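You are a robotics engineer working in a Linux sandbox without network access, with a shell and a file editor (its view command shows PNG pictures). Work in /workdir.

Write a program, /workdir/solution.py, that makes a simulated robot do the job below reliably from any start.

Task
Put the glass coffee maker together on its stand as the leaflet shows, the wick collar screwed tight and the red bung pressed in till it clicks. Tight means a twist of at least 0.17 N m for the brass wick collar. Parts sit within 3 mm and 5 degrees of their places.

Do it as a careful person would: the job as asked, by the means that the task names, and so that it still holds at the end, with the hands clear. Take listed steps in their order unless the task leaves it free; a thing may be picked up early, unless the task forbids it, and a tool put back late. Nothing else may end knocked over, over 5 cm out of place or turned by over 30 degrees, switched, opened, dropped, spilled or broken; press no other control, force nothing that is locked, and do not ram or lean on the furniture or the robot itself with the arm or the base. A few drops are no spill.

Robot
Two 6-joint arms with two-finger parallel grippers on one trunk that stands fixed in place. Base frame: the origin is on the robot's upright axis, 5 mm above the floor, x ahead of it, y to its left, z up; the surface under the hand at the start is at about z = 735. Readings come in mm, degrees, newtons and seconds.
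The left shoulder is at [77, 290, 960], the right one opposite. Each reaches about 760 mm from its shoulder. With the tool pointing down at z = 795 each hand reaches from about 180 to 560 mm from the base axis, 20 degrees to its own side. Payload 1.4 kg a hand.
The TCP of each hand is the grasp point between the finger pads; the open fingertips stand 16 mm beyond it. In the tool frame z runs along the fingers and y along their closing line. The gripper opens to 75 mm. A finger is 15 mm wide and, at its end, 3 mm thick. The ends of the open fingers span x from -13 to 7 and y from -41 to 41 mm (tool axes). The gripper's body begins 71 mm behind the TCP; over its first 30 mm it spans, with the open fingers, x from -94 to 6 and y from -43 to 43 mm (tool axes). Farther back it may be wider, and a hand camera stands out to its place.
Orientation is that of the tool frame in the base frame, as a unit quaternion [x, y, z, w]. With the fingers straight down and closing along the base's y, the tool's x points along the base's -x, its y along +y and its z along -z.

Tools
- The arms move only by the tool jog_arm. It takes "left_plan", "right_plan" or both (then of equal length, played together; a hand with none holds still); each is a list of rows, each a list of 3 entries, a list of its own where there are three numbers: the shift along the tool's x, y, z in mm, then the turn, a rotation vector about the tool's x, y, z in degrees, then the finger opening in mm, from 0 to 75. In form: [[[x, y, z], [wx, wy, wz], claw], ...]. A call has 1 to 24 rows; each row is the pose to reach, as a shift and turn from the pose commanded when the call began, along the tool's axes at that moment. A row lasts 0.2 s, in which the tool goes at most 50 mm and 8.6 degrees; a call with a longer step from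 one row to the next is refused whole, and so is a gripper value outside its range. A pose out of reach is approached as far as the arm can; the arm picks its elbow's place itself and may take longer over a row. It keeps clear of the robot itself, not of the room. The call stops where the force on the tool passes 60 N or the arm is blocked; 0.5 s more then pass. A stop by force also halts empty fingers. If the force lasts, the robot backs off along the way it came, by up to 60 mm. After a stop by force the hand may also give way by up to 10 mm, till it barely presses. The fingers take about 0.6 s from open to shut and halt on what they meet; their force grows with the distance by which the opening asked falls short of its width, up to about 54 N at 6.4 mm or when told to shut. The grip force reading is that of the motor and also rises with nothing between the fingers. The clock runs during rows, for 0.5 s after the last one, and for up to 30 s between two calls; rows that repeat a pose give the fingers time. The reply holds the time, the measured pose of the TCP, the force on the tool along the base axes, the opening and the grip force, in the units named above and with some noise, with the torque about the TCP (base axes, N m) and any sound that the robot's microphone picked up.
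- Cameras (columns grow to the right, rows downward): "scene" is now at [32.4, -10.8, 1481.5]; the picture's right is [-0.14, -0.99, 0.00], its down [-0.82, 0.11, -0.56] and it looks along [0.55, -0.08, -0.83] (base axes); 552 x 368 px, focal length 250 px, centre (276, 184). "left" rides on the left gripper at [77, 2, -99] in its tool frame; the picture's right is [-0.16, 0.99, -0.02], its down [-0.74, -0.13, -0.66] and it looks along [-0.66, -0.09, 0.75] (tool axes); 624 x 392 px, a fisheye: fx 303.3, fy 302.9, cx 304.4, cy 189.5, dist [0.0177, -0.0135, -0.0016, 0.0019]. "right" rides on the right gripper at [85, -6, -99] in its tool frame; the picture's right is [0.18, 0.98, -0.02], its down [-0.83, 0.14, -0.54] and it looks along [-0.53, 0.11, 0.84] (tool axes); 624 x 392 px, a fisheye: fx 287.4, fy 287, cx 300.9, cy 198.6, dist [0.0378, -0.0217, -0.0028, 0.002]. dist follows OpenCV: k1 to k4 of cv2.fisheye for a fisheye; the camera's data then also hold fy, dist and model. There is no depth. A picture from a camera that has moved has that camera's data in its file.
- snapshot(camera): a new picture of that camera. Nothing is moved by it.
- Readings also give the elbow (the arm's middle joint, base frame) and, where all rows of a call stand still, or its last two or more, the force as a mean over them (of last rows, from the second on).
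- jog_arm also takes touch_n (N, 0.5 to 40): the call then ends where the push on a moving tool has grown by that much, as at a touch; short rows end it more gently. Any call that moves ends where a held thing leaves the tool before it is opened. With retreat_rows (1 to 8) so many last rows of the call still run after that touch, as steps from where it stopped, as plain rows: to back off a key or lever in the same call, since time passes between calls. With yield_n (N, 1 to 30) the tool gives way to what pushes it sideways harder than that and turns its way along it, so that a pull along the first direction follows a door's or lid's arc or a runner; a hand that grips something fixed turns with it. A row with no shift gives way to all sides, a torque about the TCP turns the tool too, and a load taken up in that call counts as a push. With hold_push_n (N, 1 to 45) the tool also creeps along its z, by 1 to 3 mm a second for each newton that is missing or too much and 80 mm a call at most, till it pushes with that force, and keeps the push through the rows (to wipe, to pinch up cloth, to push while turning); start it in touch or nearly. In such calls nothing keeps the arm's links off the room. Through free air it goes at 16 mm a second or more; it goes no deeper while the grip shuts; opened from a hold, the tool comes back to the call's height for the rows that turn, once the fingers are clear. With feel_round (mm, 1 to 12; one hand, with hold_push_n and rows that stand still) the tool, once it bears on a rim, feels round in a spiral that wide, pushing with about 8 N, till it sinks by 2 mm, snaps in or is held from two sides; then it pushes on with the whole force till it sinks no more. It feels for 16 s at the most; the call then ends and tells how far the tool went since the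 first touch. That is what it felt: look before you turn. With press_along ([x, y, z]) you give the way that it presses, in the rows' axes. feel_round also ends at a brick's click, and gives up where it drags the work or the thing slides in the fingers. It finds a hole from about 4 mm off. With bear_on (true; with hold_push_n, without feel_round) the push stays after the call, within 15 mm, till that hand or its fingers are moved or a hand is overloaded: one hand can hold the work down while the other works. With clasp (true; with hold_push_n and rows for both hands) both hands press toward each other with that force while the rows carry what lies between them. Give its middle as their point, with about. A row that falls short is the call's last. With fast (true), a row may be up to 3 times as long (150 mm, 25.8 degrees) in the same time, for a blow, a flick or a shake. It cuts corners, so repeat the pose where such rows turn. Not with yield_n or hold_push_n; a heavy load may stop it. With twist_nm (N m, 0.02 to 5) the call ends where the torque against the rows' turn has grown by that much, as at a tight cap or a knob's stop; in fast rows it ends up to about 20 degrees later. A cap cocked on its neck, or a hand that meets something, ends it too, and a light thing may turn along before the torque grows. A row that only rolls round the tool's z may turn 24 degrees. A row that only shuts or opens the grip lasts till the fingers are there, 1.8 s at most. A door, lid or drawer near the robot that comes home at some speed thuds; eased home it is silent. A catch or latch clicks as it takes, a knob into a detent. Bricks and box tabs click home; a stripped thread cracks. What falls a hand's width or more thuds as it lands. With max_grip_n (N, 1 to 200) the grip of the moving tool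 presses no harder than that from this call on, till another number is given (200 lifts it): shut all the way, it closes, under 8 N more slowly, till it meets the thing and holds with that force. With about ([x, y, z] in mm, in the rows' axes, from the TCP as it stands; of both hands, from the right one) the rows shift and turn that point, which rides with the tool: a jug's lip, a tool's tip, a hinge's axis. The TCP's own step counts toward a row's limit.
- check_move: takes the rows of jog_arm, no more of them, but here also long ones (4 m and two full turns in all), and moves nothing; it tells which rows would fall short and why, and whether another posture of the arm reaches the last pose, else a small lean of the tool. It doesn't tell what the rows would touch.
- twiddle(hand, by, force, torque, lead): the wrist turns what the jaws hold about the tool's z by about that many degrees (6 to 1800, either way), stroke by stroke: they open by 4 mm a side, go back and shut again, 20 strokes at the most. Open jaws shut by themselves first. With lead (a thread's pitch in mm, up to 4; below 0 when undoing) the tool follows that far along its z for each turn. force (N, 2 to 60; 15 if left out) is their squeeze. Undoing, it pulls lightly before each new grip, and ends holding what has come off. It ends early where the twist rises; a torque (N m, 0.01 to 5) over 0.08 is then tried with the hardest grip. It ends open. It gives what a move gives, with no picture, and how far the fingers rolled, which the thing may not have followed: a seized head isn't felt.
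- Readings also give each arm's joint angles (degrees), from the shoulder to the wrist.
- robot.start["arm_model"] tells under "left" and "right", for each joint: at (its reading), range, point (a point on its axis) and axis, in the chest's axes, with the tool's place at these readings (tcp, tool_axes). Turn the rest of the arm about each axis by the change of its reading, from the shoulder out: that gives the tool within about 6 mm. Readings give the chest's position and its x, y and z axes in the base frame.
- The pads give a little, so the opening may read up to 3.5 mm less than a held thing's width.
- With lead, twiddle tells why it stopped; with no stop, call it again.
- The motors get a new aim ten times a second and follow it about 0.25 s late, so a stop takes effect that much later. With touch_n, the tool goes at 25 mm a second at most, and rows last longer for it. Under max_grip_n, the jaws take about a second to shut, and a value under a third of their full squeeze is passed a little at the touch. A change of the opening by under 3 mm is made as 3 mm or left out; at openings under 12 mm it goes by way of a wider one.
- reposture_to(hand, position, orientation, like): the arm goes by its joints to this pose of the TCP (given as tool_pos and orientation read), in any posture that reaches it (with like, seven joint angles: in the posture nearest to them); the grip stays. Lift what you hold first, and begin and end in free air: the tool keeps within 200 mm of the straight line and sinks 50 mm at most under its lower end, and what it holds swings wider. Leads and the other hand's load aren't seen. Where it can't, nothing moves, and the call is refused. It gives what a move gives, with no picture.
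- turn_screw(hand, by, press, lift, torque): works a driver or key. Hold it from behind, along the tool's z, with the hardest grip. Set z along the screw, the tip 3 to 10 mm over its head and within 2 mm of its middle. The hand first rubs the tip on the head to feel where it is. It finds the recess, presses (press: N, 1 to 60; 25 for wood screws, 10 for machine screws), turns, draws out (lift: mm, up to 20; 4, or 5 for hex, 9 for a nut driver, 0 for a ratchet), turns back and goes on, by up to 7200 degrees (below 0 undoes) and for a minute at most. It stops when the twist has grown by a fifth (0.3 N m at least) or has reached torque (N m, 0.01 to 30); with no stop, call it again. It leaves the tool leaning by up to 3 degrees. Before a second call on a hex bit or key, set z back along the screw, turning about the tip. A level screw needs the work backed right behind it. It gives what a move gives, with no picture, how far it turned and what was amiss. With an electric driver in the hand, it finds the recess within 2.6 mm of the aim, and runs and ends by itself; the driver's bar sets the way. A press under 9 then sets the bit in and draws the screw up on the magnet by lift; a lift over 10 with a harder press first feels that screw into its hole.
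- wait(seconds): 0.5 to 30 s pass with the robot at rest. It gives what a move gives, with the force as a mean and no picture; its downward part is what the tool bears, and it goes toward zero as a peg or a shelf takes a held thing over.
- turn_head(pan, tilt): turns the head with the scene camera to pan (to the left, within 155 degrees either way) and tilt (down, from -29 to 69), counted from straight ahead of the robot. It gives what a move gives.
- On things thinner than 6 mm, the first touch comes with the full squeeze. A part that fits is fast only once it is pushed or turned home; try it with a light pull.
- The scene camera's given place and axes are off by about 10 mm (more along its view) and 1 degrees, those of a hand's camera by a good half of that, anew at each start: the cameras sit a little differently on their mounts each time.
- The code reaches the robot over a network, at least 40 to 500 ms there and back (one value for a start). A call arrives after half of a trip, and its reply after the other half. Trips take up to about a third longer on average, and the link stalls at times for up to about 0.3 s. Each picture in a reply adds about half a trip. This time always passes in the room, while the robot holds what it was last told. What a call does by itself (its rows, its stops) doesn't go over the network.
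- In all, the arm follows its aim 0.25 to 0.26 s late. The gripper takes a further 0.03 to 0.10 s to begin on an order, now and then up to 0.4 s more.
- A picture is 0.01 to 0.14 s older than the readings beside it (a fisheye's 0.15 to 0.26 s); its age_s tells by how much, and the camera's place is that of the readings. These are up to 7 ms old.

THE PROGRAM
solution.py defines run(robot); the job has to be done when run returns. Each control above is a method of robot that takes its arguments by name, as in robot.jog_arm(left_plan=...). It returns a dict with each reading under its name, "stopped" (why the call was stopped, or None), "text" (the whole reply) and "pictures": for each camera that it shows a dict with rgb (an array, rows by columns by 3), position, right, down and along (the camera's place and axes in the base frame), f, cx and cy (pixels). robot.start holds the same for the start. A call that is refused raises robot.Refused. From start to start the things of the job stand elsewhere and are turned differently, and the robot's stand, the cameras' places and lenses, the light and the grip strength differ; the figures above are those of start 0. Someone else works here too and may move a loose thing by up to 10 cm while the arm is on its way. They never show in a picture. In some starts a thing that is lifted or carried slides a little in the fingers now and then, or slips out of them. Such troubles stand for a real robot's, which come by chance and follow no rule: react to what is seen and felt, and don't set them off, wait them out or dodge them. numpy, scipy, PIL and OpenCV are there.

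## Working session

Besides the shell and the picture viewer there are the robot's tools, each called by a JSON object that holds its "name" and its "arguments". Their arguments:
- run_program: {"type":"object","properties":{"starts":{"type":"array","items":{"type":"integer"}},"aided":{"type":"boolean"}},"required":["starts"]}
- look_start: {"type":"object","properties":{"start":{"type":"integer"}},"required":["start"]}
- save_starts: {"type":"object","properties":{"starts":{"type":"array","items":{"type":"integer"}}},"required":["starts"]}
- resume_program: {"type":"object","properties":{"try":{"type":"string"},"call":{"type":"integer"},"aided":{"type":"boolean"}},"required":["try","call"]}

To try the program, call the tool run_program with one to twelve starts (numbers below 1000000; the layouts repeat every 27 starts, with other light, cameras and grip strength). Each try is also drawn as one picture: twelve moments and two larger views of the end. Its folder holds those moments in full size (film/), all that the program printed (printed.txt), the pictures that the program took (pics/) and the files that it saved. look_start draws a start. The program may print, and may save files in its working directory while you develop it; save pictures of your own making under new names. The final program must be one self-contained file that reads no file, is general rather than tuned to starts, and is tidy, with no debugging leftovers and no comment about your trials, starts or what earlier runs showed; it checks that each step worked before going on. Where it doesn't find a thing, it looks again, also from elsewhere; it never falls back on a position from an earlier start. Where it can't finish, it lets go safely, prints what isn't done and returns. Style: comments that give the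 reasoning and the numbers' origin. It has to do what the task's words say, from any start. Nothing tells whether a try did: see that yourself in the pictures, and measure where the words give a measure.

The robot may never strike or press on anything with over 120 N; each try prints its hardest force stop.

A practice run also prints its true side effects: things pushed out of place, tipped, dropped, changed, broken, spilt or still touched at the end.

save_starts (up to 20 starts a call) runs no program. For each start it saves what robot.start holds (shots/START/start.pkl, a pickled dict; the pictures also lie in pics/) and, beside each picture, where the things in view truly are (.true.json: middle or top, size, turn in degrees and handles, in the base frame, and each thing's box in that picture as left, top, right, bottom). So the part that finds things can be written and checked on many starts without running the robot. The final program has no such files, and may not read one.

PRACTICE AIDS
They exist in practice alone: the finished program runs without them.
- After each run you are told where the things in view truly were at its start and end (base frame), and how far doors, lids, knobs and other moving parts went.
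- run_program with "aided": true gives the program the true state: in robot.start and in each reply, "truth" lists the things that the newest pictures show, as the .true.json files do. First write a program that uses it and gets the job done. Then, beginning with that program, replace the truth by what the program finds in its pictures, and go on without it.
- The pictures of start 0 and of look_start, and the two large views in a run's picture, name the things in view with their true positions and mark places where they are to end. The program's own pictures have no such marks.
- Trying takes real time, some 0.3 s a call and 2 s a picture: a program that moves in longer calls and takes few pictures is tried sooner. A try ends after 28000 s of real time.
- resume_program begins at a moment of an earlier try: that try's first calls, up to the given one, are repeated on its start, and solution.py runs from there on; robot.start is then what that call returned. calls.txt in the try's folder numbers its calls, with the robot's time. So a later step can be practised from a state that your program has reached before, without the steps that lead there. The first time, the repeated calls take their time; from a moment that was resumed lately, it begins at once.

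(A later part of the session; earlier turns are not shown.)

```bash
cd /workdir && cat dev/endst.py; ls runs/039_start29; cat runs/039_start29/printed.txt | tail -20; cat dev/mk.sh; cat dev/x17.py; cat dev/full.py
```

```text
import pickle,glob,sys,numpy as np
for run in sorted(glob.glob('runs/'+sys.argv[1]+'*')):
    try: d=pickle.load(open(run+'/state_step8.pkl','rb'))
    except Exception as e: continue
    t=d['truth'];z=t['stand']['foot_top_z'][0];a=np.radians(t['stand']['yaw']+90);c=np.array(t['stand']['centre'][:2])+12.1*np.array([np.cos(a),np.sin(a)])
    print(run[5:],'%.0fs'%d['reply']['time_s'],' '.join('%s %.1f %.0f/%.0f t%d'%(n[:3],np.linalg.norm(t[n]['centre'][:2]-c),t[n]['foot_top_z'][0]-z,t[n]['foot_top_z'][1]-z,t[n]['tilt']) for n in ('burner','collar','globe','bung','funnel','rod','lid')))
calls.txt
dbg.txt
film
film.png
keep.pkl
pics
printed.txt
solution.py
state_step0.pkl
state_step1.pkl
state_step2.pkl
state_step3.pkl
state_step4.pkl
state_step5.pkl
state_step6.pkl
state_step7.pkl
state_step8.pkl
state_step9.pkl
#!/bin/sh
cd /workdir; cat src/[1-8]*.py src/90_job.py dev/h.py dev/full.py "$1" > solution.py; python3 -m py_compile solution.py
def run(robot): go(robot)
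trace(Job,'workplace','start_collar','run_down','lift_lamp','take_body','wrench','place_lamp','slide_lamp','assemble','press_bung','lay_aside','recover')
trace(Handler,'put_back','insert','enter','is_home','close_on','set_down','stopover','turn_over');trace(Sight,'review','check','measure_grip','refresh','tour')
Berth.__repr__=lambda s:str(s.position.round(1))
import traceback
def after(cls,n,f):
    g=getattr(cls,n)
    def k(s,*a,**kw):
        out=g(s,*a,**kw);f(s,out,*a,**kw);return out
    setattr(cls,n,k)
def tr(r,n):
    t=r.robot.truth.get('burner' if n=='lamp' else n);return '' if not t else f"| true {t['centre'][:2]} foot {t['foot_top_z'][0]} tilt {t['tilt']}"
def rel(r):
    t=r.robot.truth;return wrap(t['collar']['yaw']-t['burner']['yaw']) if 'collar' in t and 'burner' in t else ''
after(Job,'twist',lambda s,t,h:log('   twist %.3f'%t))
def _fo(s,ok,h,poses,pace,force=(0,0,0),*a,**k):
    if all(s.opening[x]==0 for x in HANDS) and s.width(OTHER[h])>40: log('     w yaw %.1f'%hand_yaw(s.tool(h)),'M',s.reply[h+'_wrist_torque'][2],s.reply[OTHER[h]+'_wrist_torque'][2],'lag6 %.1f'%(s.aim[h]-s.motors[h])[5],'rel',rel(s))
    elif pace==5 and a: log('     lift F %.1f'%force[2],(s.tool(h)-poses[-1])[:3,3].round(1),'z %.0f'%s.tool(h)[2,3],'ang %.1f'%apart(s.tool(h),poses[-1])[1])
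    elif s.opening[h]==27: log('     p',np.round(force[2]),s.tool(h)[:3,3].round(1),s.reply[h+'_force'],list(k),tr(s,'bung'))
after(Rig,'follow',_fo)
def _ea(s,o,h,T,rows=2):
    if rows>2: n,g=s.loads[h];log('   ease in',n,(s.held(h)[:3,3]-(T@g)[:3,3]).round(1),tr(s,n))
after(Rig,'ease',_ea)
after(Handler,'close_on',lambda s,o,h,n,*a,**k:log('   closed',o,s.rig.width(h),tr(s.rig,n),*(('rel',rel(s.rig),tr(s.rig,'collar')) if n=='lamp' else ())))
after(Sight,'measure_grip',lambda s,o,h:log('   grip',o,s.rig.held(h)[:3,3].round(1),'lean %.1f'%lean(s.rig.held(h)),tr(s.rig,s.rig.loads[h][0])))
after(Handler,'is_home',lambda s,o,n,h:log('   home',o,tr(s.rig,n)))
_ad=Rig.adapt
def _adapt(s,h):
    m=s.models[h];lag=m.chain(s.motors[h])[0][:3,3]-m.chain(s.aim[h]-s.drag[h])[0][:3,3]
    if lag[2]>5 or np.hypot(*lag[:2])>7-0.5*min(lag[2],0): log('   LAG',h,lag.round(1),s.aim_unsure[h],list(s.loads))
    return _ad(s,h)
Rig.adapt=_adapt
_ff=Sight.find_fallen
def ff(s,n,v):
    q=QUIET[0];QUIET[0]=True
    try: f=_ff(s,n,v)
    finally: QUIET[0]=q
    log('   fallen',n,middle(n,f.T).round(1),'lean %.0f head %.0f share %.2f n %d'%(lean(f.T),bearing(f.T[:3,2]),f.share,f.count),tr(s.rig,n));return f
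Sight.find_fallen=ff
def job_of(robot,path=None):
    r=begin(robot,path);j=Job.__new__(Job);j.rig,j.world=r,r.world;j.sight=Sight(r);j.handler=Handler(r,j.sight);return j
def go(robot,path=None,first=0,last=99,pre=None):
    j=job_of(robot,path);r=j.rig;cnt=[0]
    def wrapped(step):
        def f():
            try: step()
            except Exception as e:
                log('TROUBLE',r.robot.n,repr(e),' < '.join(f.name for f in traceback.extract_tb(e.__traceback__)[::-1] if len(f.name)>1));tell(r,*r.robot.fresh);cnt[0]+=1;mark(r,f'trouble{cnt[0]}');raise
        return f
    try:
        if pre: pre(j)
        for k,(text,step) in enumerate(j.steps()):
            if first<=k<=last:
                QUIET[0]=k==0
                if not j.attempt(text,wrapped(step)): log('FAILED',text);break
                mark(r,f'step{k}')
                if k==0: log({n:T[:3,3].round(1).tolist() for n,T in r.world.places.items()});tell(r,*r.robot.truth)
        j.attempt('clear',wrapped(j.withdraw))
    finally: finish(r)
```

```bash
cd /workdir && cat src/10_geometry.py src/20_arm.py src/25_view.py src/30_calib.py
```

```text
from collections import namedtuple
from functools import lru_cache
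from itertools import combinations, product

import cv2
import numpy as np
from scipy import ndimage, sparse
from scipy.sparse.csgraph import connected_components
from scipy.spatial import cKDTree
from scipy.spatial.transform import Rotation

HANDS = ("left", "right")
SIDE = {"left": 1.0, "right": -1.0}
OTHER = {"left": "right", "right": "left"}
UP = np.array([0.0, 0.0, 1.0])
BASE = np.eye(4)


# ------------------------------------------------------------------ geometry
# Millimetres and degrees throughout; a pose is a 4 x 4 matrix.

def unit(v):
    v = np.asarray(v, float)
    return v / np.maximum(np.linalg.norm(v, axis=-1, keepdims=True), 1e-12)


def skew(v):
    """Cross-product matrices of one vector or of many."""
    return np.cross(np.eye(3), np.asarray(v, float)[..., None, :])


def turn(rotvec):
    return cv2.Rodrigues(np.radians(np.asarray(rotvec, float)))[0]


def turn_of(matrix):
    return Rotation.from_matrix(matrix).as_rotvec(degrees=True)


def nearest_turn(matrix):
    """The rotation that a matrix of rounded figures stands for."""
    return Rotation.from_matrix(matrix).as_matrix()


def pose(position=(0, 0, 0), axes=np.eye(3)):
    T = np.eye(4)
    T[:3, :3], T[:3, 3] = axes, position
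    return T


def inverse(T):
    return pose(-T[:3, :3].T @ T[:3, 3], T[:3, :3].T)


def apply(T, points):
    return np.asarray(points, float) @ T[:3, :3].T + T[:3, 3]


def shifted(T, shift):
    return pose(T[:3, 3] + shift, T[:3, :3])


def between(A, B, t):
    """The pose at the share t of the straight way from A to B."""
    return pose(A[:3, 3] + t * (B[:3, 3] - A[:3, 3]), A[:3, :3] @ turn(t * turn_of(A[:3, :3].T @ B[:3, :3])))


def apart(A, B):
    """Distance and angle between two poses."""
    return float(np.linalg.norm(B[:3, 3] - A[:3, 3])), float(np.linalg.norm(turn_of(A[:3, :3].T @ B[:3, :3])))


def spun(T, angle):
    """T after a turn about its own z axis."""
    return T @ pose(axes=turn([0, 0, angle]))


def heading(yaw):
    return np.array([np.cos(np.radians(yaw)), np.sin(np.radians(yaw)), 0.0])


def bearing(v):
    return float(np.degrees(np.arctan2(v[1], v[0])))


def wrap(angle):
    return (angle + 180.0) % 360.0 - 180.0


def lean(T):
    """Angle between a part's axis and the vertical."""
    return float(np.degrees(np.arccos(np.clip(T[2, 2], -1, 1))))


def hand_axes(yaw, pitch):
    """Tool axes with a level closing line: pitch 0 points the fingers down, 90 ahead along yaw."""
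    return turn([0, 0, yaw]) @ turn([0, -pitch, 0]) @ np.diag([-1.0, 1.0, -1.0])


def hand_yaw(T):
    return bearing(np.cross(T[:3, 1], UP))


def grip_pitch(grip):
    """The pitch at which the hand has a part upright, from the part's pose in the tool frame."""
    return float(np.degrees(np.arctan2(-grip[0, 2], -grip[2, 2])))


class Lens:
    """The pinhole or fisheye model that comes with a picture."""

    def __init__(self, picture):
        self.f = np.array([picture["f"], picture.get("fy", picture["f"])])
        self.c = np.array([picture["cx"], picture["cy"]])
        self.k = np.array(picture["dist"]) if "dist" in picture else None

    def _stretch(self, angle):
        a = angle * angle
        return 1 + a * (self.k[0] + a * (self.k[1] + a * (self.k[2] + a * self.k[3])))

    def project(self, q):
        if self.k is None:
            return q[..., :2] / np.maximum(q[..., 2:], 1e-3) * self.f + self.c
        r = np.maximum(np.hypot(q[..., 0], q[..., 1]), 1e-9)
        angle = np.minimum(np.arctan2(r, q[..., 2]), 1.5)
        return q[..., :2] * (angle * self._stretch(angle) / r)[..., None] * self.f + self.c

    def jacobian(self, q):
        return np.stack([self.project(q + e) - self.project(q - e) for e in 0.05 * np.eye(3)], -1) / 0.1

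    def rays(self, pixels):
        m = (np.asarray(pixels, float) - self.c) / self.f
        if self.k is None:
            return unit(np.concatenate([m, np.ones_like(m[..., :1])], -1))
        angle = r = np.maximum(np.linalg.norm(m, axis=-1), 1e-9)
        for _ in range(6):
            angle = r / self._stretch(angle)
        return np.concatenate([m * (np.sin(angle) / r)[..., None], np.cos(angle)[..., None]], -1)


def camera_pose(picture):
    return pose(picture["position"], nearest_turn(np.array([picture["right"], picture["down"], picture["along"]]).T))


# ---------------------------------------------------------------- arm model

REAL_JOINTS = [0, 1, 3, 4, 5, 6]    # the third of the seven readings is a joint that this arm lacks
# Masses (kg) of the links beyond joints 2 to 6, estimated from their size, and the give of each
# joint (degrees per N m) that, with these masses, accounts for the sag that the cameras measure.
LINK_MASS = np.array([1.4, 1.0, 0.45, 0.4, 0.7])
JOINT_GIVE = np.array([0.0, 0.05, 0.04, 0.2, 0.8, 0.0])
BACKLASH = np.array([0.08, 0, 0, 0, 0, 0])    # degrees either way; gravity takes it up in the other joints
OFFSETS, CAMERA, SAG, FOOTING = slice(0, 6), slice(6, 12), 12, slice(13, 18)


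class ArmModel:
    """Kinematics of one arm, and the errors of its readings as far as they are calibrated.

    `error` holds the joints' constant offsets, the camera's shift and turn in its own axes, the
    relative size of the sag under gravity less one, and the shift and tilt of the arm's foot.
    """

    def __init__(self, start, hand):
        model = start["arm_model"][hand]
        chest = pose(start["chest position"], nearest_turn(np.array(start["chest axes"]).T))
        self.hand = hand
        self.home = np.array(model["at"])[REAL_JOINTS]
        self.limits = np.array(model["range"])[REAL_JOINTS]
        self.points = apply(chest, np.array(model["point"])[REAL_JOINTS])
        self.axes = unit(np.array(model["axis"])[REAL_JOINTS] @ chest[:3, :3].T)
        self.tool = chest @ pose(model["tcp"], nearest_turn(np.array(model["tool_axes"]).T))
        self.base = self.points[0] * [1, 1, 0]
        self.error = np.zeros(18)
        self.mount = inverse(self.read_pose(start)) @ camera_pose(start["pictures"][hand])

    def read_pose(self, reply):
        return pose(reply[self.hand + "_tool_pos"], Rotation.from_quat(reply[self.hand + "_orientation"]).as_matrix())

    def read_joints(self, reply):
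        """The motors' angles. They are read to 0.1 degrees, so the tool's position, read to 0.1 mm, refines them."""
        joints = np.array(reply[self.hand + "_joint angles"])[REAL_JOINTS]
        T, J = self.jacobian(joints)
        J = np.radians(J[:3])
        return joints + J.T @ np.linalg.solve(J @ J.T + np.eye(3), reply[self.hand + "_tool_pos"] - T[:3, 3])

    def chain(self, joints):
        """The tool's pose, and a point on each joint's axis with that axis."""
        R, t, points, axes = np.eye(3), np.zeros(3), np.zeros((6, 3)), np.zeros((6, 3))
        for i in range(6):
            points[i], axes[i] = R @ self.points[i] + t, R @ self.axes[i]
            R = R @ turn(self.axes[i] * (joints[i] - self.home[i]))
            t = points[i] - R @ self.points[i]
        return pose(t, R) @ self.tool, points, axes

    def jacobian(self, joints):
        """The tool's pose, and its shift and turn per radian of each joint."""
        T, points, axes = self.chain(joints)
        return T, np.vstack([(skew(axes) @ (T[:3, 3] - points)[..., None])[..., 0].T, axes.T])

    def invert(self, target, guess):
        """The chain's angles for a pose, or None (damped least squares; a radian counts as 200 mm)."""
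        joints, last, scale = np.array(guess, float), np.inf, np.radians([1, 1, 1, 200, 200, 200])
        for _ in range(40):
            T, J = self.jacobian(joints)
            miss = np.r_[target[:3, 3] - T[:3, 3], scale[3:] * turn_of(target[:3, :3] @ T[:3, :3].T)]
            size, J = np.linalg.norm(miss), J * scale[:, None]
            if size < 0.02 or abs(last - size) < 1e-3 * size:
                break
            step = np.linalg.solve(J.T @ J + 0.01 * np.eye(6), J.T @ miss)
            joints, last = joints + step * min(1, 25 / np.abs(step).max()), size
            joints = np.clip(joints, self.limits[:, 0] - 8, self.limits[:, 1] + 8)
        return joints if size < 0.2 else None

    def sag(self, joints):
        T, points, axes = self.chain(joints)
        centres = np.vstack([(points[1:4] + points[2:5]) / 2, points[5], apply(T, [-40, 0, -95])])
        moments = np.cumsum((centres * LINK_MASS[:, None])[::-1], 0)[::-1]
        masses = np.cumsum(LINK_MASS[::-1])[::-1]
        torque = (skew(moments - masses[:, None] * points[1:]) @ (-9.81e-3 * UP) * axes[1:]).sum(1)
        return JOINT_GIVE * np.r_[0, torque]

    def deviation(self, joints):
        return self.error[OFFSETS] + (1 + self.error[SAG]) * self.sag(joints)

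    def footing(self):
        R = turn([*self.error[FOOTING][3:], 0])
        return pose(self.points[0] - R @ self.points[0] + self.error[FOOTING][:3], R)

    def true_chain(self, joints):
        """As chain, but where the arm truly is at these angles of its motors."""
        T, points, axes = self.chain(joints + self.deviation(joints))
        footing = self.footing()
        return footing @ T, apply(footing, points), axes @ footing[:3, :3].T

    def camera(self):
        """The camera's true pose in the tool frame."""
        return self.mount @ pose(self.error[CAMERA][:3], turn(self.error[CAMERA][3:]))

    def solve(self, target, guess):
        """Motor angles that truly put the tool at the target, or None."""
        links = self.invert(inverse(self.footing()) @ target, guess)
        return None if links is None else links - self.deviation(links - self.error[OFFSETS])

    def slack(self, joints):
        """Degrees left to the nearest joint limit; the elbow is straight at 14, and stiff and inexact near it."""
        low = np.maximum(self.limits[:, 0], [-180, -180, 28, -180, 8, -180])
        return float(np.minimum(joints - low, self.limits[:, 1] - joints).min())


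# ------------------------------------------------------ gripper and pictures

# Outline of a finger as the hand's camera sees it, measured from pictures at several openings:
# tool x, distance outward from the pad's face, tool z. It runs down the slanted far edge of the
# inner face, round the tip and back up the outer edge.
FINGER_OUTLINE = np.array([[-44.6, 1.9, -30.0], [-18.1, 0.15, -0.3], [-5.2, 0.15, 14.2], [5.1, 0.2, 14.2],
                           [5.7, 2.7, 14.2], [5.9, 7.6, -13.5], [6.05, 21.5, -47.1]])
# The same as functions of z: x of the far edge, and the inner and outer face's distance from the pad's.
FINGER_FAR_EDGE = ([-57, -44, -30, -0.3, 14.2], [-94, -66, -44.6, -18.1, -5.2])
FINGER_SPLAY = ([-66, 0], [4, 0])
FINGER_THICKNESS = ([-66, -47.1, -13.5, 14.2], [27, 21.5, 7.6, 2.7])


def in_gripper(points, width, margin=0.0):
    """Which points (tool axes) lie in the fingers, the gripper's body or the wrist."""
    x, y, z = points[..., 0], np.abs(points[..., 1]), points[..., 2]
    far_edge, thickness = np.interp(z - margin, *FINGER_FAR_EDGE), np.interp(z - margin, *FINGER_THICKNESS)
    splay = np.interp(z, *FINGER_SPLAY)
    finger = ((z < 14.2 + margin) & (z > -71) & (x < 6 + margin) & (x > far_edge - margin)
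              & (y > width / 2 + splay - margin) & (y < width / 2 + thickness + margin))
    body = (z < -58 + margin) & (z > -101) & (np.abs(x + 44) < 50 + margin) & (y < max(45, width / 2 + 27) + margin)
    wrist = (z <= -101) & (z > -260) & (np.hypot(x + 44, y) < 32 + margin)
    return finger | body | wrist


def gripper_depth(lens, mount, width, shape):
    """Per pixel, the distance to the hand's own gripper: infinite where the view is free."""
    rows, columns = np.mgrid[0:shape[0]:2, 0:shape[1]:2]
    rays = (lens.rays(np.dstack([columns, rows])) @ mount[:3, :3].T).astype(np.float32)
    depth = np.full(rows.shape, np.inf, np.float32)
    # A ray can enter only through the face toward the camera (x = 6) or a finger's inner face.
    with np.errstate(divide="ignore", invalid="ignore"):
        entries = [(5.9 - mount[0, 3]) / rays[..., 0]] + [
            (np.sign(rays[..., 1]) * (width / 2 + inset) - mount[1, 3]) / rays[..., 1] for inset in (0.3, 1.2, 2.5, 4.1)]
    for t in entries + [np.full(rows.shape, d, np.float32) for d in (90, 110, 130)]:
        t = np.clip(np.nan_to_num(t), 0, 400)
        hit = in_gripper(mount[:3, 3] + t[..., None] * rays, width)
        depth[hit] = np.minimum(depth[hit], t[hit])
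    return cv2.resize(cv2.erode(depth, np.ones((3, 3))), shape[::-1], interpolation=cv2.INTER_NEAREST)


class View:
    """A picture, with where its camera and both hands were when it was taken."""

    def __init__(self, name, picture, models, joints, widths, loads=()):
        self.name, self.rgb, self.lens = name, np.ascontiguousarray(picture["rgb"]), Lens(picture)
        self.models, self.joints, self.widths, self.loads = models, dict(joints), dict(widths), dict(loads)
        self.T = camera_pose(picture)
        self.features = self.depth = None
        self.open = np.ones(self.rgb.shape[:2], bool)
        # The square root evens out the contrast of dark and bright things.
        self.smooth = cv2.GaussianBlur(np.sqrt(self.rgb.astype(np.float32) / 255), (0, 0), 0.7)
        self.place()
        if name in HANDS:
            self.mask_gripper()

    def place(self):
        """Work out the true poses of the hands and the camera anew, with the calibration as it stands."""
        self.arms = {hand: self.models[hand].true_chain(self.joints[hand]) for hand in HANDS}
        self.hands = {hand: arm[0] for hand, arm in self.arms.items()}
        if self.name in HANDS:
            self.T = self.hands[self.name] @ self.models[self.name].camera()

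    def mask_gripper(self):
        self.depth = gripper_depth(self.lens, self.models[self.name].camera(), self.widths[self.name], self.rgb.shape[:2])
        rows, columns = np.mgrid[:self.rgb.shape[0], :self.rgb.shape[1]]
        self.depth[np.hypot(columns - self.lens.c[0], rows - self.lens.c[1]) > 1.08 * self.lens.f[0]] = 0    # dark corners
        self.open = np.isinf(self.depth)

    def pixels(self, points):
        return self.lens.project(apply(inverse(self.T), points))

    def sees(self, points):
        """Which points lie in the picture and not behind the hand's own gripper."""
        q = apply(inverse(self.T), points)
        uv = np.round(self.lens.project(q)).astype(int)
        size = np.array(self.rgb.shape[1::-1])
        seen = (q[..., 2] > 5) & ((uv > 2) & (uv < size - 3)).all(-1)
        if self.depth is not None:
            uv = np.clip(uv, 0, size - 1)
            seen &= np.linalg.norm(q, axis=-1) < self.depth[uv[..., 1], uv[..., 0]] - 2
        return seen


def sample(image, pixels):
    """Bilinear samples of an image at an array of pixel positions (rows by columns by 2)."""
    pixels = pixels.astype(np.float32)
    return cv2.remap(image, pixels[..., 0], pixels[..., 1], cv2.INTER_LINEAR, borderMode=cv2.BORDER_REPLICATE)


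def peak(profiles):
    """Place of each row's maximum, interpolated by a parabola, and its height."""
    rows = np.arange(len(profiles))
    k = np.clip(profiles.argmax(1), 1, profiles.shape[1] - 2)
    a, b, c = profiles[rows, k - 1], profiles[rows, k], profiles[rows, k + 1]
    return k + np.clip(0.5 * (a - c) / np.minimum(a - 2 * b + c, -1e-9), -1, 1), b


def fit_mount(model, views):
    """The camera's error from the outline of the open fingers: (six values, information, share fitting).

    In the mean of many views the room blurs into a backdrop that is lighter than the fingers.
    """
    lens, width = views[0].lens, views[0].widths[model.hand]
    image = cv2.GaussianBlur(np.mean([v.rgb.max(2) for v in views], 0).astype(np.float32), (0, 0), 0.6)
    counts = np.maximum(2, np.linalg.norm(np.diff(FINGER_OUTLINE, axis=0), axis=1) // 1.5).astype(int)
    along = np.concatenate([i + (np.arange(n) + 0.5) / n for i, n in enumerate(counts)])
    sides = np.repeat([1, -1], len(along))

    def outline(shift):
        finger = np.stack([np.interp(along + shift, range(len(FINGER_OUTLINE)), c) for c in FINGER_OUTLINE.T], 1)
        finger[:, 1] += width / 2
        return np.vstack([finger, finger * [1, -1, 1]])

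    def pixels(error, points):
        return lens.project(apply(inverse(model.mount @ pose(error[:3], turn(error[3:]))), points))

    points, ahead, spread = outline(0), outline(0.01), ERROR_SPREAD[CAMERA]
    fits = []
    # A camera 12 mm off moves the outline by 30 px, so the search begins from a grid of shifts.
    for start in [[x, y, 0, 0, 0, 0] for x in (-8.0, 0.0, 8.0) for y in (-8.0, 0.0, 8.0)]:
        error = np.array(start)
        for reach in (20, 16, 12, 8, 5, 3, 2, 2):
            uv = pixels(error, points)
            outward = unit(pixels(error, ahead) - uv)[:, ::-1] * [1, -1] * sides[:, None]
            steps = np.arange(-reach - 0.5, reach + 0.6, 0.5)
            line = sample(image, uv[:, None] + steps[:, None] * outward[:, None])
            place, height = peak(line[:, 2:] - line[:, :-2])
            miss = 0.5 * place - reach
            weight = (height > 4) * (uv[:, 1] < image.shape[0] - 4) / (1 + (miss / max(0.3, reach / 3)) ** 2) / 0.3 ** 2
            J = np.stack([((pixels(error + e, points) - uv) * outward).sum(1) / 0.01 for e in 0.01 * np.eye(6)], 1)
            information = J.T @ (J * weight[:, None])
            error = error + np.linalg.solve(information + np.diag(spread ** -2), J.T @ (weight * miss) - error / spread ** 2)
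        fits.append((error, information, float(np.mean((np.abs(miss) < 0.5) & (height > 4)))))
    return max(fits, key=lambda fit: fit[2])


# -------------------------------------------------------------- calibration

# Spread expected of ArmModel.error: the wrist's offsets make up the 2 to 6 degrees by which the
# hand may be off, the camera's figures are those of the robot's data sheet, and an arm's foot
# stands about a centimetre and a degree off its drawing.
ERROR_SPREAD = np.array([1.0, 0.5, 0.5, 3.0, 3.0, 3.0, 5.0, 5.0, 5.0, 0.6, 0.6, 0.6, 0.25, 9.0, 5.0, 3.0, 0.5, 1.0])
ERRORS = len(ERROR_SPREAD)


def find_features(view):
    """SIFT points of a view, off the gripper: pixels, sizes and RootSIFT descriptors."""
    grey = (255 * (cv2.cvtColor(view.rgb, cv2.COLOR_RGB2GRAY) / 255.0) ** 0.7).astype(np.uint8)
    sift = cv2.SIFT_create(1200, contrastThreshold=0.015, enable_precise_upscale=True)
    keys, codes = sift.detectAndCompute(grey, cv2.erode(view.open.astype(np.uint8), np.ones((9, 9))))
    if len(keys) < 2:
        return np.zeros((2, 2)), np.ones(2), np.zeros((2, 128), np.float32)
    codes = np.sqrt(codes / codes.sum(1, keepdims=True)).astype(np.float32)
    return np.array([k.pt for k in keys]), np.array([k.size for k in keys]), codes


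def match_features(a, b):
    """Index pairs of the features that two views share and that fit one epipolar geometry."""
    none = np.zeros((0, 2), int)
    if a.T[:3, 2] @ b.T[:3, 2] < 0.5:
        return none
    likeness = a.features[2] @ b.features[2].T
    i = np.arange(len(likeness))
    j, back = likeness.argmax(1), likeness.argmax(0)
    best = likeness[i, j]
    likeness[i, j] = 0
    ra, rb = a.lens.rays(a.features[0]), b.lens.rays(b.features[0][j])
    off_plane = np.cross(ra @ a.T[:3, :3].T, rb @ b.T[:3, :3].T) @ unit(b.T[:3, 3] - a.T[:3, 3])
    keep = ((1 - best < 0.64 * (1 - likeness.max(1))) & (back[j] == i)    # Lowe's ratio, 0.8 squared
            & (np.abs(off_plane) < 0.17) & (ra[:, 2] > 0.25) & (rb[:, 2] > 0.25))
    if keep.sum() < 14:
        return none
    ra, rb = ra[keep], rb[keep]
    _, fits = cv2.findEssentialMat(ra[:, :2] / ra[:, 2:], rb[:, :2] / rb[:, 2:], np.eye(3), cv2.RANSAC, 0.999, 0.004)
    if fits is None or np.count_nonzero(fits) < 14:
        return none
    return np.c_[i[keep], j[keep]][fits.ravel() > 0]


def feature_tracks(views):
    """Features seen in three views or more: for each sighting its view, point, pixel and size."""
    for view in views:
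        if view.features is None:
            view.features = find_features(view)
    first = np.cumsum([0] + [len(v.features[0]) for v in views])
    links = np.vstack([match_features(views[a], views[b]) + [first[a], first[b]]
                       for a in range(len(views)) for b in range(a)])
    count, track = connected_components(
        sparse.coo_matrix((np.ones(len(links)), links.T), (first[-1], first[-1])), directed=False)
    owner = np.repeat(np.arange(len(views)), np.diff(first))
    length = np.bincount(track)
    distinct = np.bincount(np.unique(track * len(views) + owner) // len(views), minlength=count)
    keep = ((length >= 3) & (distinct >= 0.85 * length))[track]
    return (owner[keep], np.unique(track[keep], return_inverse=True)[1],
            np.vstack([v.features[0] for v in views])[keep], np.concatenate([v.features[1] for v in views])[keep])


def sum_by(index, values, count):
    total = np.zeros((count,) + values.shape[1:])
    np.add.at(total, index, values)
    return total


def error_jacobian(view, points):
    """Pixels of scene points, and their change with the points and with the errors of the view's arm."""
    model, (_, pivots, axes) = view.models[view.name], view.arms[view.name]
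    q = apply(inverse(view.T), points)
    J = view.lens.jacobian(q)
    by_point = J @ view.T[:3, :3].T
    by_joint = np.radians(by_point @ np.cross(points[:, None] - pivots, axes).transpose(0, 2, 1))
    by_sag = by_joint @ model.sag(view.joints[view.name])[:, None]
    by_tilt = np.radians(by_point @ skew(points - pivots[0]))[..., :2]
    return view.lens.project(q), by_point, np.concatenate([by_joint, -J, np.radians(J @ skew(q)), by_sag, -by_point, by_tilt], -1)


def adjust_bundle(models, views, mounts):
    """Fit both arms' errors to the features that their cameras saw from many postures.

    mounts gives, per hand, the camera's error as the fingers' outline shows it, with its
    information matrix. Returns the scene points that fit and the sightings that fit per hand.
    """
    owner, point, pixels, size = feature_tracks(views)
    if len(owner) < 100:
        return np.zeros((0, 3)), dict.fromkeys(HANDS, 0)
    count = point.max() + 1
    of_view = [owner == i for i in range(len(views))]
    block = {hand: slice(n * ERRORS, (n + 1) * ERRORS) for n, hand in enumerate(HANDS)}
    rays = np.zeros((len(owner), 3))
    for view, own in zip(views, of_view):
        rays[own] = view.lens.rays(pixels[own]) @ view.T[:3, :3].T
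    eyes = np.array([v.T[:3, 3] for v in views])[owner]
    # Nearest point to its rays, drawn weakly to half a metre's distance where they are parallel.
    across = 1.0005 * np.eye(3) - rays[:, :, None] * rays[:, None, :]
    X = np.linalg.solve(sum_by(point, across, count), sum_by(point, across @ (eyes + 500 * rays)[..., None], count))[..., 0]
    # The tolerance (px) shrinks as the fit improves, so that false matches drop out.
    for tolerance in [20] * 4 + [8] * 3 + [3] * 4 + [1.5] * 4 + [0.8] * 8:
        miss, by_point, by_error = -pixels, np.zeros((len(owner), 2, 3)), np.zeros((len(owner), 2, 2 * ERRORS))
        for view, own in zip(views, of_view):
            view.place()
            seen, by_point[own], by_error[own, :, block[view.name]] = error_jacobian(view, X[point[own]])
            miss[own] += seen
        distance = np.linalg.norm(miss, axis=1)
        weight = (2 / (1 + (distance / tolerance) ** 2) / np.maximum(1, size / 4) ** 2)[:, None, None]
        weighted_point, weighted_error = (weight * by_point).transpose(0, 2, 1), (weight * by_error).transpose(0, 2, 1)
        Hpp = sum_by(point, weighted_point @ by_point, count)
        Hpp = np.linalg.inv(Hpp * (1 + 1e-4 * np.eye(3)) + 1e-6 * np.eye(3))
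        Hep, gp = sum_by(point, weighted_error @ by_point, count), sum_by(point, weighted_point @ miss[..., None], count)
        H = (weighted_error @ by_error).sum(0) - (Hep @ Hpp @ Hep.transpose(0, 2, 1)).sum(0)
        g = ((weighted_error @ miss[..., None]).sum(0) - (Hep @ Hpp @ gp).sum(0))[:, 0]
        for hand in HANDS:
            own, error = block[hand], models[hand].error
            H[own, own] += np.diag(ERROR_SPREAD ** -2)
            g[own] += error * ERROR_SPREAD ** -2
            H[own, own][CAMERA, CAMERA] += mounts[hand][1]
            g[own][CAMERA] += mounts[hand][1] @ (error[CAMERA] - mounts[hand][0])
        step = -np.linalg.solve(H, g)
        move = -(Hpp @ (gp + Hep.transpose(0, 2, 1) @ step[:, None]))[..., 0]
        X += move * np.minimum(1, 300 / np.maximum(np.linalg.norm(move, axis=1), 1e-9))[:, None]
        for hand in HANDS:
            models[hand].error += step[block[hand]]
    for view in views:
        view.place()
    fits = distance < 1.0
    names = np.array([v.name for v in views])[owner]
    return X[np.bincount(point[fits], minlength=count) >= 3], {h: int((fits & (names == h)).sum()) for h in HANDS}
```

```bash
cd /workdir && sed -i 's/state_step8/state_step9/' dev/endst.py && python3 dev/endst.py 039; cat src/40_shapes.py src/45_parts.py src/50_fit.py
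```

```text
039_start29 1080s bur 1.9 14/52 t0 col 1.9 44/66 t0 glo 0.6 76/201 t0 bun 0.6 186/213 t0 fun 1.3 113/305 t0 rod 1.3 200/298 t0 lid 2.6 298/333 t0
039_start32 1201s bur 1.1 14/52 t0 col 1.1 44/66 t0 glo 0.1 76/201 t0 bun 0.1 186/213 t0 fun 0.9 113/305 t0 rod 0.9 200/298 t0 lid 0.9 298/333 t0
039_start37 1173s bur 1.1 14/52 t0 col 1.1 44/66 t0 glo 0.4 76/201 t0 bun 0.4 186/213 t0 fun 0.4 113/305 t0 rod 0.4 200/298 t2 lid 1.1 298/333 t0
039_start38 1110s bur 0.1 14/52 t0 col 0.1 44/66 t0 glo 0.1 76/201 t0 bun 0.1 186/213 t0 fun 1.1 113/305 t0 rod 1.1 200/298 t0 lid 1.4 298/333 t0
039_start39 1117s bur 0.8 14/52 t0 col 0.8 44/66 t0 glo 0.5 76/201 t0 bun 0.5 186/213 t0 fun 1.5 113/305 t0 rod 1.4 199/298 t1 lid 1.5 298/333 t0
039_start40 1060s bur 1.5 14/52 t0 col 1.5 44/66 t0 glo 1.1 76/201 t0 bun 1.1 186/213 t0 fun 1.1 113/305 t0 rod 1.1 199/298 t1 lid 2.1 298/333 t0
039_start58 1202s bur 0.9 14/52 t0 col 0.9 44/66 t0 glo 0.8 76/201 t0 bun 0.8 186/213 t0 fun 0.8 113/305 t0 rod 0.8 200/298 t1 lid 1.8 298/333 t0
039_start61 1082s bur 1.4 14/52 t0 col 1.4 45/67 t0 glo 1.0 76/201 t0 bun 1.0 187/214 t0 fun 0.4 114/306 t0 rod 0.4 200/299 t1 lid 1.6 299/334 t0
039_start63 1378s bur 0.9 14/52 t0 col 0.9 44/66 t0 glo 0.9 76/201 t0 bun 0.9 186/213 t0 fun 1.1 113/305 t0 rod 1.1 199/298 t1 lid 2.0 298/333 t0


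# ------------------------------------------------------------------- shapes

def circle(radius, height, spacing):
    """Points round a level circle, and their tangents."""
    a = np.linspace(0, 2 * np.pi, max(8, int(2 * np.pi * radius / spacing)), endpoint=False)
    return np.c_[radius * np.cos(a), radius * np.sin(a), np.full_like(a, height)], np.c_[-np.sin(a), np.cos(a), 0 * a]


class Lathe:
    """A part that is round about its z axis, with z = 0 at its foot.

    outline is the closed cross-section as (radius, height), anticlockwise. circles are the creases
    and colour changes that show in a picture, walls the stretches of outline whose silhouette does.
    """

    def __init__(self, outline, circles, walls):
        self.outline, self.circles, self.walls = np.array(outline, float), circles, walls
        self.radius, self.height = self.outline.max(0)
        section = np.zeros((int(4 * self.height) + 241, int(4 * self.radius) + 121), np.uint8)
        mirrored = np.where(self.outline[:, :1] == 0, self.outline - [30, 0], self.outline)
        cv2.fillPoly(section, [np.round(4 * (mirrored + [0, 30])).astype(np.int32)], 1)
        self.field = (ndimage.distance_transform_edt(1 - section) - ndimage.distance_transform_edt(section)) / 4
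        # Points 8 mm apart stand for the part when it is carried past things.
        rings = np.vstack([np.linspace(p, q, int(np.linalg.norm(q - p) / 8) + 1, endpoint=False)
                           for p, q in zip(self.outline[:-1], self.outline[1:])])
        self.surface = np.vstack([circle(r, z, 8)[0] for r, z in rings])

    def distance(self, points):
        """Signed distance to the surface, from a table in quarter millimetres that reaches 30 mm out."""
        row, column = 4 * (points[..., 2] + 30), 4 * np.hypot(points[..., 0], points[..., 1])
        i, j = np.clip(row, 0, self.field.shape[0] - 1), np.minimum(column, self.field.shape[1] - 1)
        return self.field[(i + 0.5).astype(int), (j + 0.5).astype(int)] + np.hypot(row - i, column - j) / 4

    def edges(self, eye, spacing):
        """Points on the lines that an eye at this place may see, and their tangents."""
        points, tangents = [np.zeros((0, 3))], [np.zeros((0, 3))]
        for r, z in self.circles:
            rim, along = circle(r, z, spacing)
            points.append(rim)
            tangents.append(along)
        for r0, z0, r1, z1 in self.walls:
            # The silhouette of a cone is the line along which its normal is square to the sight line.
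            cosine = (r0 + (r1 - r0) / (z1 - z0) * (eye[2] - z0)) / max(np.hypot(eye[0], eye[1]), 1e-6)
            if abs(cosine) < 0.97:
                n = max(1, int(np.hypot(r1 - r0, z1 - z0) / spacing))
                t = (np.arange(n)[:, None] + 0.5) / n
                for a in np.arctan2(eye[1], eye[0]) + np.arccos(cosine) * np.array([1, -1]):
                    foot, head = np.array([r0 * np.cos(a), r0 * np.sin(a), z0]), np.array([r1 * np.cos(a), r1 * np.sin(a), z1])
                    points.append(foot + t * (head - foot))
                    tangents.append(np.tile(unit(head - foot), (n, 1)))
        return np.vstack(points), np.vstack(tangents)


class Upper:
    """A shape of which only the edges above some height count."""

    def __init__(self, shape, level):
        self.shape, self.level, self.height, self.distance = shape, level, shape.height + level, shape.distance

    def edges(self, eye, spacing):
        points, tangents = self.shape.edges(eye, spacing)
        return points[points[:, 2] >= self.level], tangents[points[:, 2] >= self.level]


def cylinder(radius, height):
    return Lathe([(0, 0), (radius, 0), (radius, height), (0, height)], [], [])


def arc(radius, centre, first, last, count=10):
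    """Outline of a ball's belt between two heights."""
    a = np.linspace(np.arcsin((first - centre) / radius), np.arcsin((last - centre) / radius), count)
    return [(radius * np.cos(t), centre + radius * np.sin(t)) for t in a]


def stretches(outline):
    return [(*p, *q) for p, q in zip(outline[:-1], outline[1:])]


def box_distance(points, centre, half, rounding=0.0):
    """Signed distance to an upright box with rounded corners."""
    q = np.abs(points - centre) - half + [rounding, rounding, 0]
    level = np.hypot(*np.maximum(q[..., :2], 0).T).T + np.minimum(q[..., :2].max(-1), 0) - rounding
    return np.hypot(np.maximum(level, 0), np.maximum(q[..., 2], 0)) + np.minimum(np.maximum(level, q[..., 2]), 0)


class Stand:
    """The stand, with its origin on the table under the ring's middle and x toward its post.

    The guide for the burner is a U of low rails that opens toward -x.
    """

    PLATE_TOP = 14.0
    radius, height = 115.0, 90.0
    ring = Lathe([(29.5, 74.5), (37, 74.5), (37, 84), (30.5, 84)],
                 circles=[(37, 84), (37, 74.5), (30.5, 84), (29.5, 74.5)], walls=[(37, 74.5, 37, 84)])
    post = Lathe([(0, 13), (9, 13), (9, 20), (5.2, 23), (5.2, 86), (0, 90)], circles=[], walls=[(5.2, 25, 5.2, 72)])
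    post_place = np.array([53.0, 0.0, 0.0])
    # Straight edges of the half with y > 0: plate's top and foot, rails' top and foot, lead-in.
    lines = np.array([(-97, 0, 13, -97, 40, 13), (-79, 58, 13, 55, 58, 13), (73, 40, 13, 73, 0, 13),
                      (-97, 0, 0, -97, 40, 0), (-79, 58, 0, 55, 58, 0),
                      (-20, 26.4, 19, 25, 26.4, 19), (26.5, 25, 19, 26.5, 0, 19),
                      (-20, 26.4, 13, 25, 26.4, 13), (26.5, 25, 13, 26.5, 0, 13), (-40, 31.5, 19, -24, 27.2, 19)], float)

    def distance(self, points):
        half = np.where([False, True, False], np.abs(points), points)
        return np.min([box_distance(points, [-12, 0, 6.5], [85, 58, 6.5], 18),
                       self.ring.distance(points), self.post.distance(points - self.post_place),
                       box_distance(points, [44, 0, 79], [8, 5, 4.5]),
                       box_distance(half, [5, 30.5, 16], [28, 4.1, 3]), box_distance(half, [-33, 34, 16], [10, 4.5, 3]),
                       box_distance(points, [30, 0, 16], [3.5, 34, 3])], 0)

    def edges(self, eye, spacing):
        ring, post = self.ring.edges(eye, spacing), self.post.edges(eye - self.post_place, spacing)
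        points, tangents = [ring[0], post[0] + self.post_place], [ring[1], post[1]]
        for line in np.vstack([self.lines, self.lines * [1, -1, 1, 1, -1, 1]]):
            count = int(np.linalg.norm(line[3:] - line[:3]) / spacing) + 1
            points.append(line[:3] + (np.arange(count)[:, None] + 0.5) / count * (line[3:] - line[:3]))
            tangents.append(np.tile(unit(line[3:] - line[:3]), (count, 1)))
        return np.vstack(points), np.vstack(tangents)


# All sizes are measured from close pictures of the parts, good to about half a millimetre.
GLOBE_BALL = arc(44.3, 42.5, 13.0, 81.0)
SHAPES = {
    "stand": Stand(),
    "collar": Lathe([(0, 0), (15, 0), (15, 12.5), (11, 14.3), (3.7, 14.5), (3.7, 19.5), (2, 22), (0, 22)],
                    circles=[(15, 0), (15, 12.5), (3.7, 14.5)], walls=[(15, 0, 15, 12.5), (3.7, 14.5, 3.7, 19.5)]),
    "burner": Lathe([(0, 0), (26, 0), (26, 23.2), (19.5, 30), (10, 31), (10, 38), (6.5, 38), (6.5, 25), (0, 25)],
                    circles=[(26, 0), (26, 23.2), (10, 38), (6.5, 38)],
                    walls=[(26, 0, 26, 23.2), (26, 23.2, 19.5, 30), (10, 31, 10, 38)]),
    "lamp": Lathe([(0, 0), (26, 0), (26, 23.2), (19.5, 30), (15, 30.4), (15, 43), (11, 44.8), (3.7, 45), (3.7, 50), (2, 52.5), (0, 52.5)],
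                  circles=[(26, 0), (26, 23.2), (15, 30.5), (15, 43), (3.7, 45)],    # the burner with its collar screwed on
                  walls=[(26, 0, 26, 23.2), (26, 23.2, 19.5, 30), (15, 30.5, 15, 43), (3.7, 45, 3.7, 50)]),
    "bung": Lathe([(7, 0), (15.2, 0), (17.4, 4), (17.4, 14.3), (22, 14.3), (22, 26.7), (8, 26.7), (7, 23)],
                  circles=[(15.2, 0), (22, 14.3), (22, 26.7), (8, 26.7)], walls=[(17.4, 4, 17.4, 14.3), (22, 14.3, 22, 26.7)]),
    "lid": Lathe([(0, 0), (30, 0), (30, 6.6), (38, 6.6), (38, 9.6), (10, 16), (11, 18), (11, 33), (8, 35), (0, 35)],
                 circles=[(30, 0), (38, 6.6), (38, 9.6), (11, 33)], walls=[(11, 18, 11, 33)]),
    "globe": Lathe([(0, 0), (27, 0), (28, 9), (36, 9), (36, 11.3)] + GLOBE_BALL
                   + [(20.5, 93), (21.2, 93), (21.2, 122.3), (20.5, 125), (17.7, 125), (17.7, 85), (0, 85)],
                   circles=[(27, 0), (36, 9), (36, 11.3), (21.2, 93), (21.2, 122.3), (17.7, 125)],
                   walls=[(21.2, 93, 21.2, 122.3)] + stretches(GLOBE_BALL)),
    "funnel": Lathe([(4.2, 0), (6, 0), (6, 100), (13, 100), (13, 111), (36, 138), (36, 184), (36.7, 184), (36.7, 192),
                     (33, 192), (33, 139), (4.2, 108)],
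                    circles=[(6, 0), (13, 100), (36.7, 184), (36.7, 192), (33, 192)],
                    walls=[(36.7, 184, 36.7, 192), (36, 138, 36, 184), (13, 111, 36, 138), (13, 100, 13, 111), (6, 0, 6, 100)]),
    "rod": Lathe([(0, 0), (3.5, 0), (3.5, 24), (11.3, 35), (3.8, 42), (3.8, 77), (6.6, 79), (6.6, 96), (3.7, 97.5), (0, 97.5)],
                 circles=[(3.7, 97.5)],
                 walls=[(3.3, 3, 3.3, 23), (5.4, 26, 11.3, 35), (11.3, 35, 3.8, 42), (3.8, 42, 3.8, 77), (6.6, 79, 6.6, 96)]),
    # The rack's posts, each with its end of the board.
    "tube": Lathe([(0, 0), (40, 0), (40, 17), (16, 17), (16, 114.5), (9, 114.5), (7, 112), (7, 14), (0, 14)],
                  circles=[(16, 114.5), (9, 114.5)], walls=[(16, 17, 16, 114.5)]),
    "socket": Lathe([(0, 0), (40, 0), (40, 17), (12, 17), (12, 46), (4, 46), (4, 14), (0, 14)],
                    circles=[(12, 46), (4, 46)], walls=[(12, 17, 12, 46)]),
}
# The post that each part stands in, the height of its foot there, the board's middle and the posts' distance.
RACK_POSTS = {"funnel": "tube", "rod": "socket"}
RACK_FOOT = {"funnel": 15.0, "rod": 17.0}
RACK_BOARD, RACK_SPAN = cylinder(35, 17), 90.0
# The leans at which a part can rest on the table: on the edges of its outline's hull that its middle is over.
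RESTS = {"stand": (), "collar": (0, 90, 144), "burner": (0, 90, 140, 180), "lamp": (0, 90, 119), "bung": (0, 66, 90, 180),
         "lid": (0, 139, 180), "globe": (0, 45, 77, 107), "funnel": (78, 89, 180), "rod": (94,)}
TOPPLING = 25.0    # from a smaller lean than this, each part that can stand drops onto its foot


def resting(name, spot, tilt, yaw=0.0):
    """The pose of a part that rests with its middle over a spot, its top tilted toward the yaw."""
    R = turn([0, 0, yaw]) @ turn([0, tilt, 0])
    points = SHAPES[name].surface @ R.T
    return pose(spot - [*points[:, :2].mean(0), points[:, 2].min()], R)


# ---------------------------------------------------- fitting shapes to edges

# Brightness and two colour differences of the smoothed picture; colour counts for more, because
# shading and reflections change it less.
CHANNELS = np.array([[0.33, 0.34, 0.33], [1.0, -1.0, 0.0], [0.5, 0.5, -1.0]], np.float32)
FAINT_EDGE = 0.012    # change per pixel in these channels that stands clear of the cameras' grain


def visible_edges(view, shape, T, others=()):
    """The shape's edge points that the view can see at pose T, with their tangents (shape's axes)."""
    eye = apply(inverse(T), view.T[:3, 3])
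    points, tangents = shape.edges(eye, max(1.0, np.linalg.norm(eye - [0, 0, shape.height / 2]) / 130))
    seen = view.sees(apply(T, points))
    points, tangents = points[seen], tangents[seen]
    sight = points[:, None] + np.r_[1.5:40:1.5, 40:200:4][:, None] * unit(eye - points)[:, None]
    seen = shape.distance(sight).min(1, initial=1) > -0.45
    sight = apply(T, sight)
    for other, place in others:
        seen &= other.distance(apply(inverse(place), sight)).min(1, initial=1) > 0.3
    hand = OTHER[view.name]
    seen &= ~in_gripper(apply(inverse(view.hands[hand]), sight), view.widths[hand], 1.5).any(1)
    centres, radii = arm_balls(view.models[hand], *view.arms[hand][:2])
    centres, rays = apply(inverse(T), centres) - eye, points - eye
    share = np.clip(rays @ centres.T / (rays ** 2).sum(1, keepdims=True), 0, 1)
    seen &= (np.linalg.norm(share[..., None] * rays[:, None] - centres, axis=-1) > radii).all(1)
    return points[seen], tangents[seen]


def edge_profiles(view, points, tangents, reach):
    """Edge strength across each point, in half pixels out to the reach, and how the point's
    distance across its edge changes per mm that it moves (base axes)."""
    q = apply(inverse(view.T), points)
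    J = view.lens.jacobian(q) @ view.T[:3, :3].T
    along = unit((J @ tangents[..., None])[..., 0])
    across = along[:, ::-1] * [1, -1]
    line = view.lens.project(q)[:, None] + np.arange(-reach - 0.5, reach + 0.6, 0.5)[:, None] * across[:, None]
    colour = sum(sample(view.smooth, line + k * along[:, None]) for k in (-1, 0, 1)) @ CHANNELS.T / 3
    return np.linalg.norm(colour[:, 2:] - colour[:, :-2], axis=-1), (across[:, None] @ J)[:, 0]


def moved(T, step, pivot):
    """T after a shift and a turn about a point, both in its own axes."""
    R = turn(step[3:])
    return T @ pose(step[:3] + pivot - R @ pivot, R)


Fit = namedtuple("Fit", "T share count")    # a pose, the share of the edge points found in place, the number in view


def fit_shape(shape, start, spread, sightings, pivot=(0, 0, 0)):
    """Fit a pose to the edges in one or more views.

    spread is how far the start may be off: shifts and turns (about pivot) in the shape's axes, zero
    for what is known. A sighting is (view, frame, others): the pose is sought in that frame, such
    as the hand that holds the part, and others are the (shape, pose) pairs that may hide it.
    """
    pivot, spread = np.asarray(pivot, float), np.maximum(np.asarray(spread, float), 1e-4)
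    random = np.random.default_rng(0)

    def measure(state, edges, reach):
        profiles, rows = [], []
        for (view, frame, _), (points, tangents) in zip(sightings, edges):
            if len(points):
                T = frame @ moved(start, state, pivot)
                strength, gradient = edge_profiles(view, apply(T, points), tangents @ T[:3, :3].T, reach)
                gradient = gradient @ (frame @ start)[:3, :3]
                profiles.append(strength)
                rows.append(np.c_[gradient, np.radians(np.cross((points - pivot) @ turn(state[3:]).T, gradient))])
        return np.vstack(profiles), np.vstack(rows)

    def find_edges(state):
        edges = [visible_edges(view, shape, frame @ moved(start, state, pivot), others) for view, frame, others in sightings]
        return edges if sum(len(points) for points, _ in edges) >= 12 else None

    state = np.zeros(6)
    # Search: score a cloud of poses by the edges that they would lie on, and narrow it round the best.
    for scale in (1.0, 0.4):
        edges = find_edges(state)
        if edges is None:
            return Fit(start, 0.0, 0)
        reach = 40 if scale == 1 else 20
        profiles, J = measure(state, edges, reach)
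        if len(J) > 500:
            chosen = random.choice(len(J), 500, replace=False)
            profiles, J = profiles[chosen], J[chosen]
        ridges = np.maximum(profiles - 0.7 * ndimage.uniform_filter1d(profiles, 9), 0)
        ridges = ridges / (ridges + FAINT_EDGE)
        # The few edges that alone pin the pose in some direction count for more than the many alike.
        say = np.sqrt((J @ np.linalg.inv(J.T @ J + np.diag(0.3 * len(J) / spread ** 2)) * J).sum(1))
        cloud = random.normal(size=(2500, 6)) * spread * scale
        cloud[0] = 0
        for blur, jitter in ((3.0, 0.3), (2.0, 0.15), (1.2, 0.07), (0.8, 0.03), (0.8, 0.0)):
            index = np.clip(2 * (cloud @ J.T + reach) + 0.5, 0, 4 * reach).astype(int)
            score = ndimage.gaussian_filter1d(ridges, blur)[np.arange(len(J)), index] @ say / say.sum()
            best = cloud[np.argsort(0.002 * (((state + cloud) / spread) ** 2).sum(1) - score)[:40]]
            cloud = np.vstack([best, np.repeat(best, 15, 0) + random.normal(size=(600, 6)) * spread * scale * jitter])
        state = state + best[0]
    # Polish: least squares on the nearest edges, with strays weighted down.
    edges = find_edges(state) or edges
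    for tolerance in (1.0, 0.7, 0.5, 0.5):
        profiles, J = measure(state, edges, 2)
        place, height = peak(profiles)
        miss = 0.5 * place - 2
        found = (np.abs(miss) < 1.6) & (height > FAINT_EDGE)
        weight = found * height / (height + 3 * FAINT_EDGE) / (1 + (miss / tolerance) ** 2) ** 2
        information = J.T @ (J * weight[:, None]) + np.diag(spread ** -2)
        state = state + np.linalg.solve(information, J.T @ (weight * miss) - state / spread ** 2)
    fitting = found & (np.abs(miss) < 0.8)
    return Fit(moved(start, state, pivot), float(fitting.mean()), len(fitting))
```

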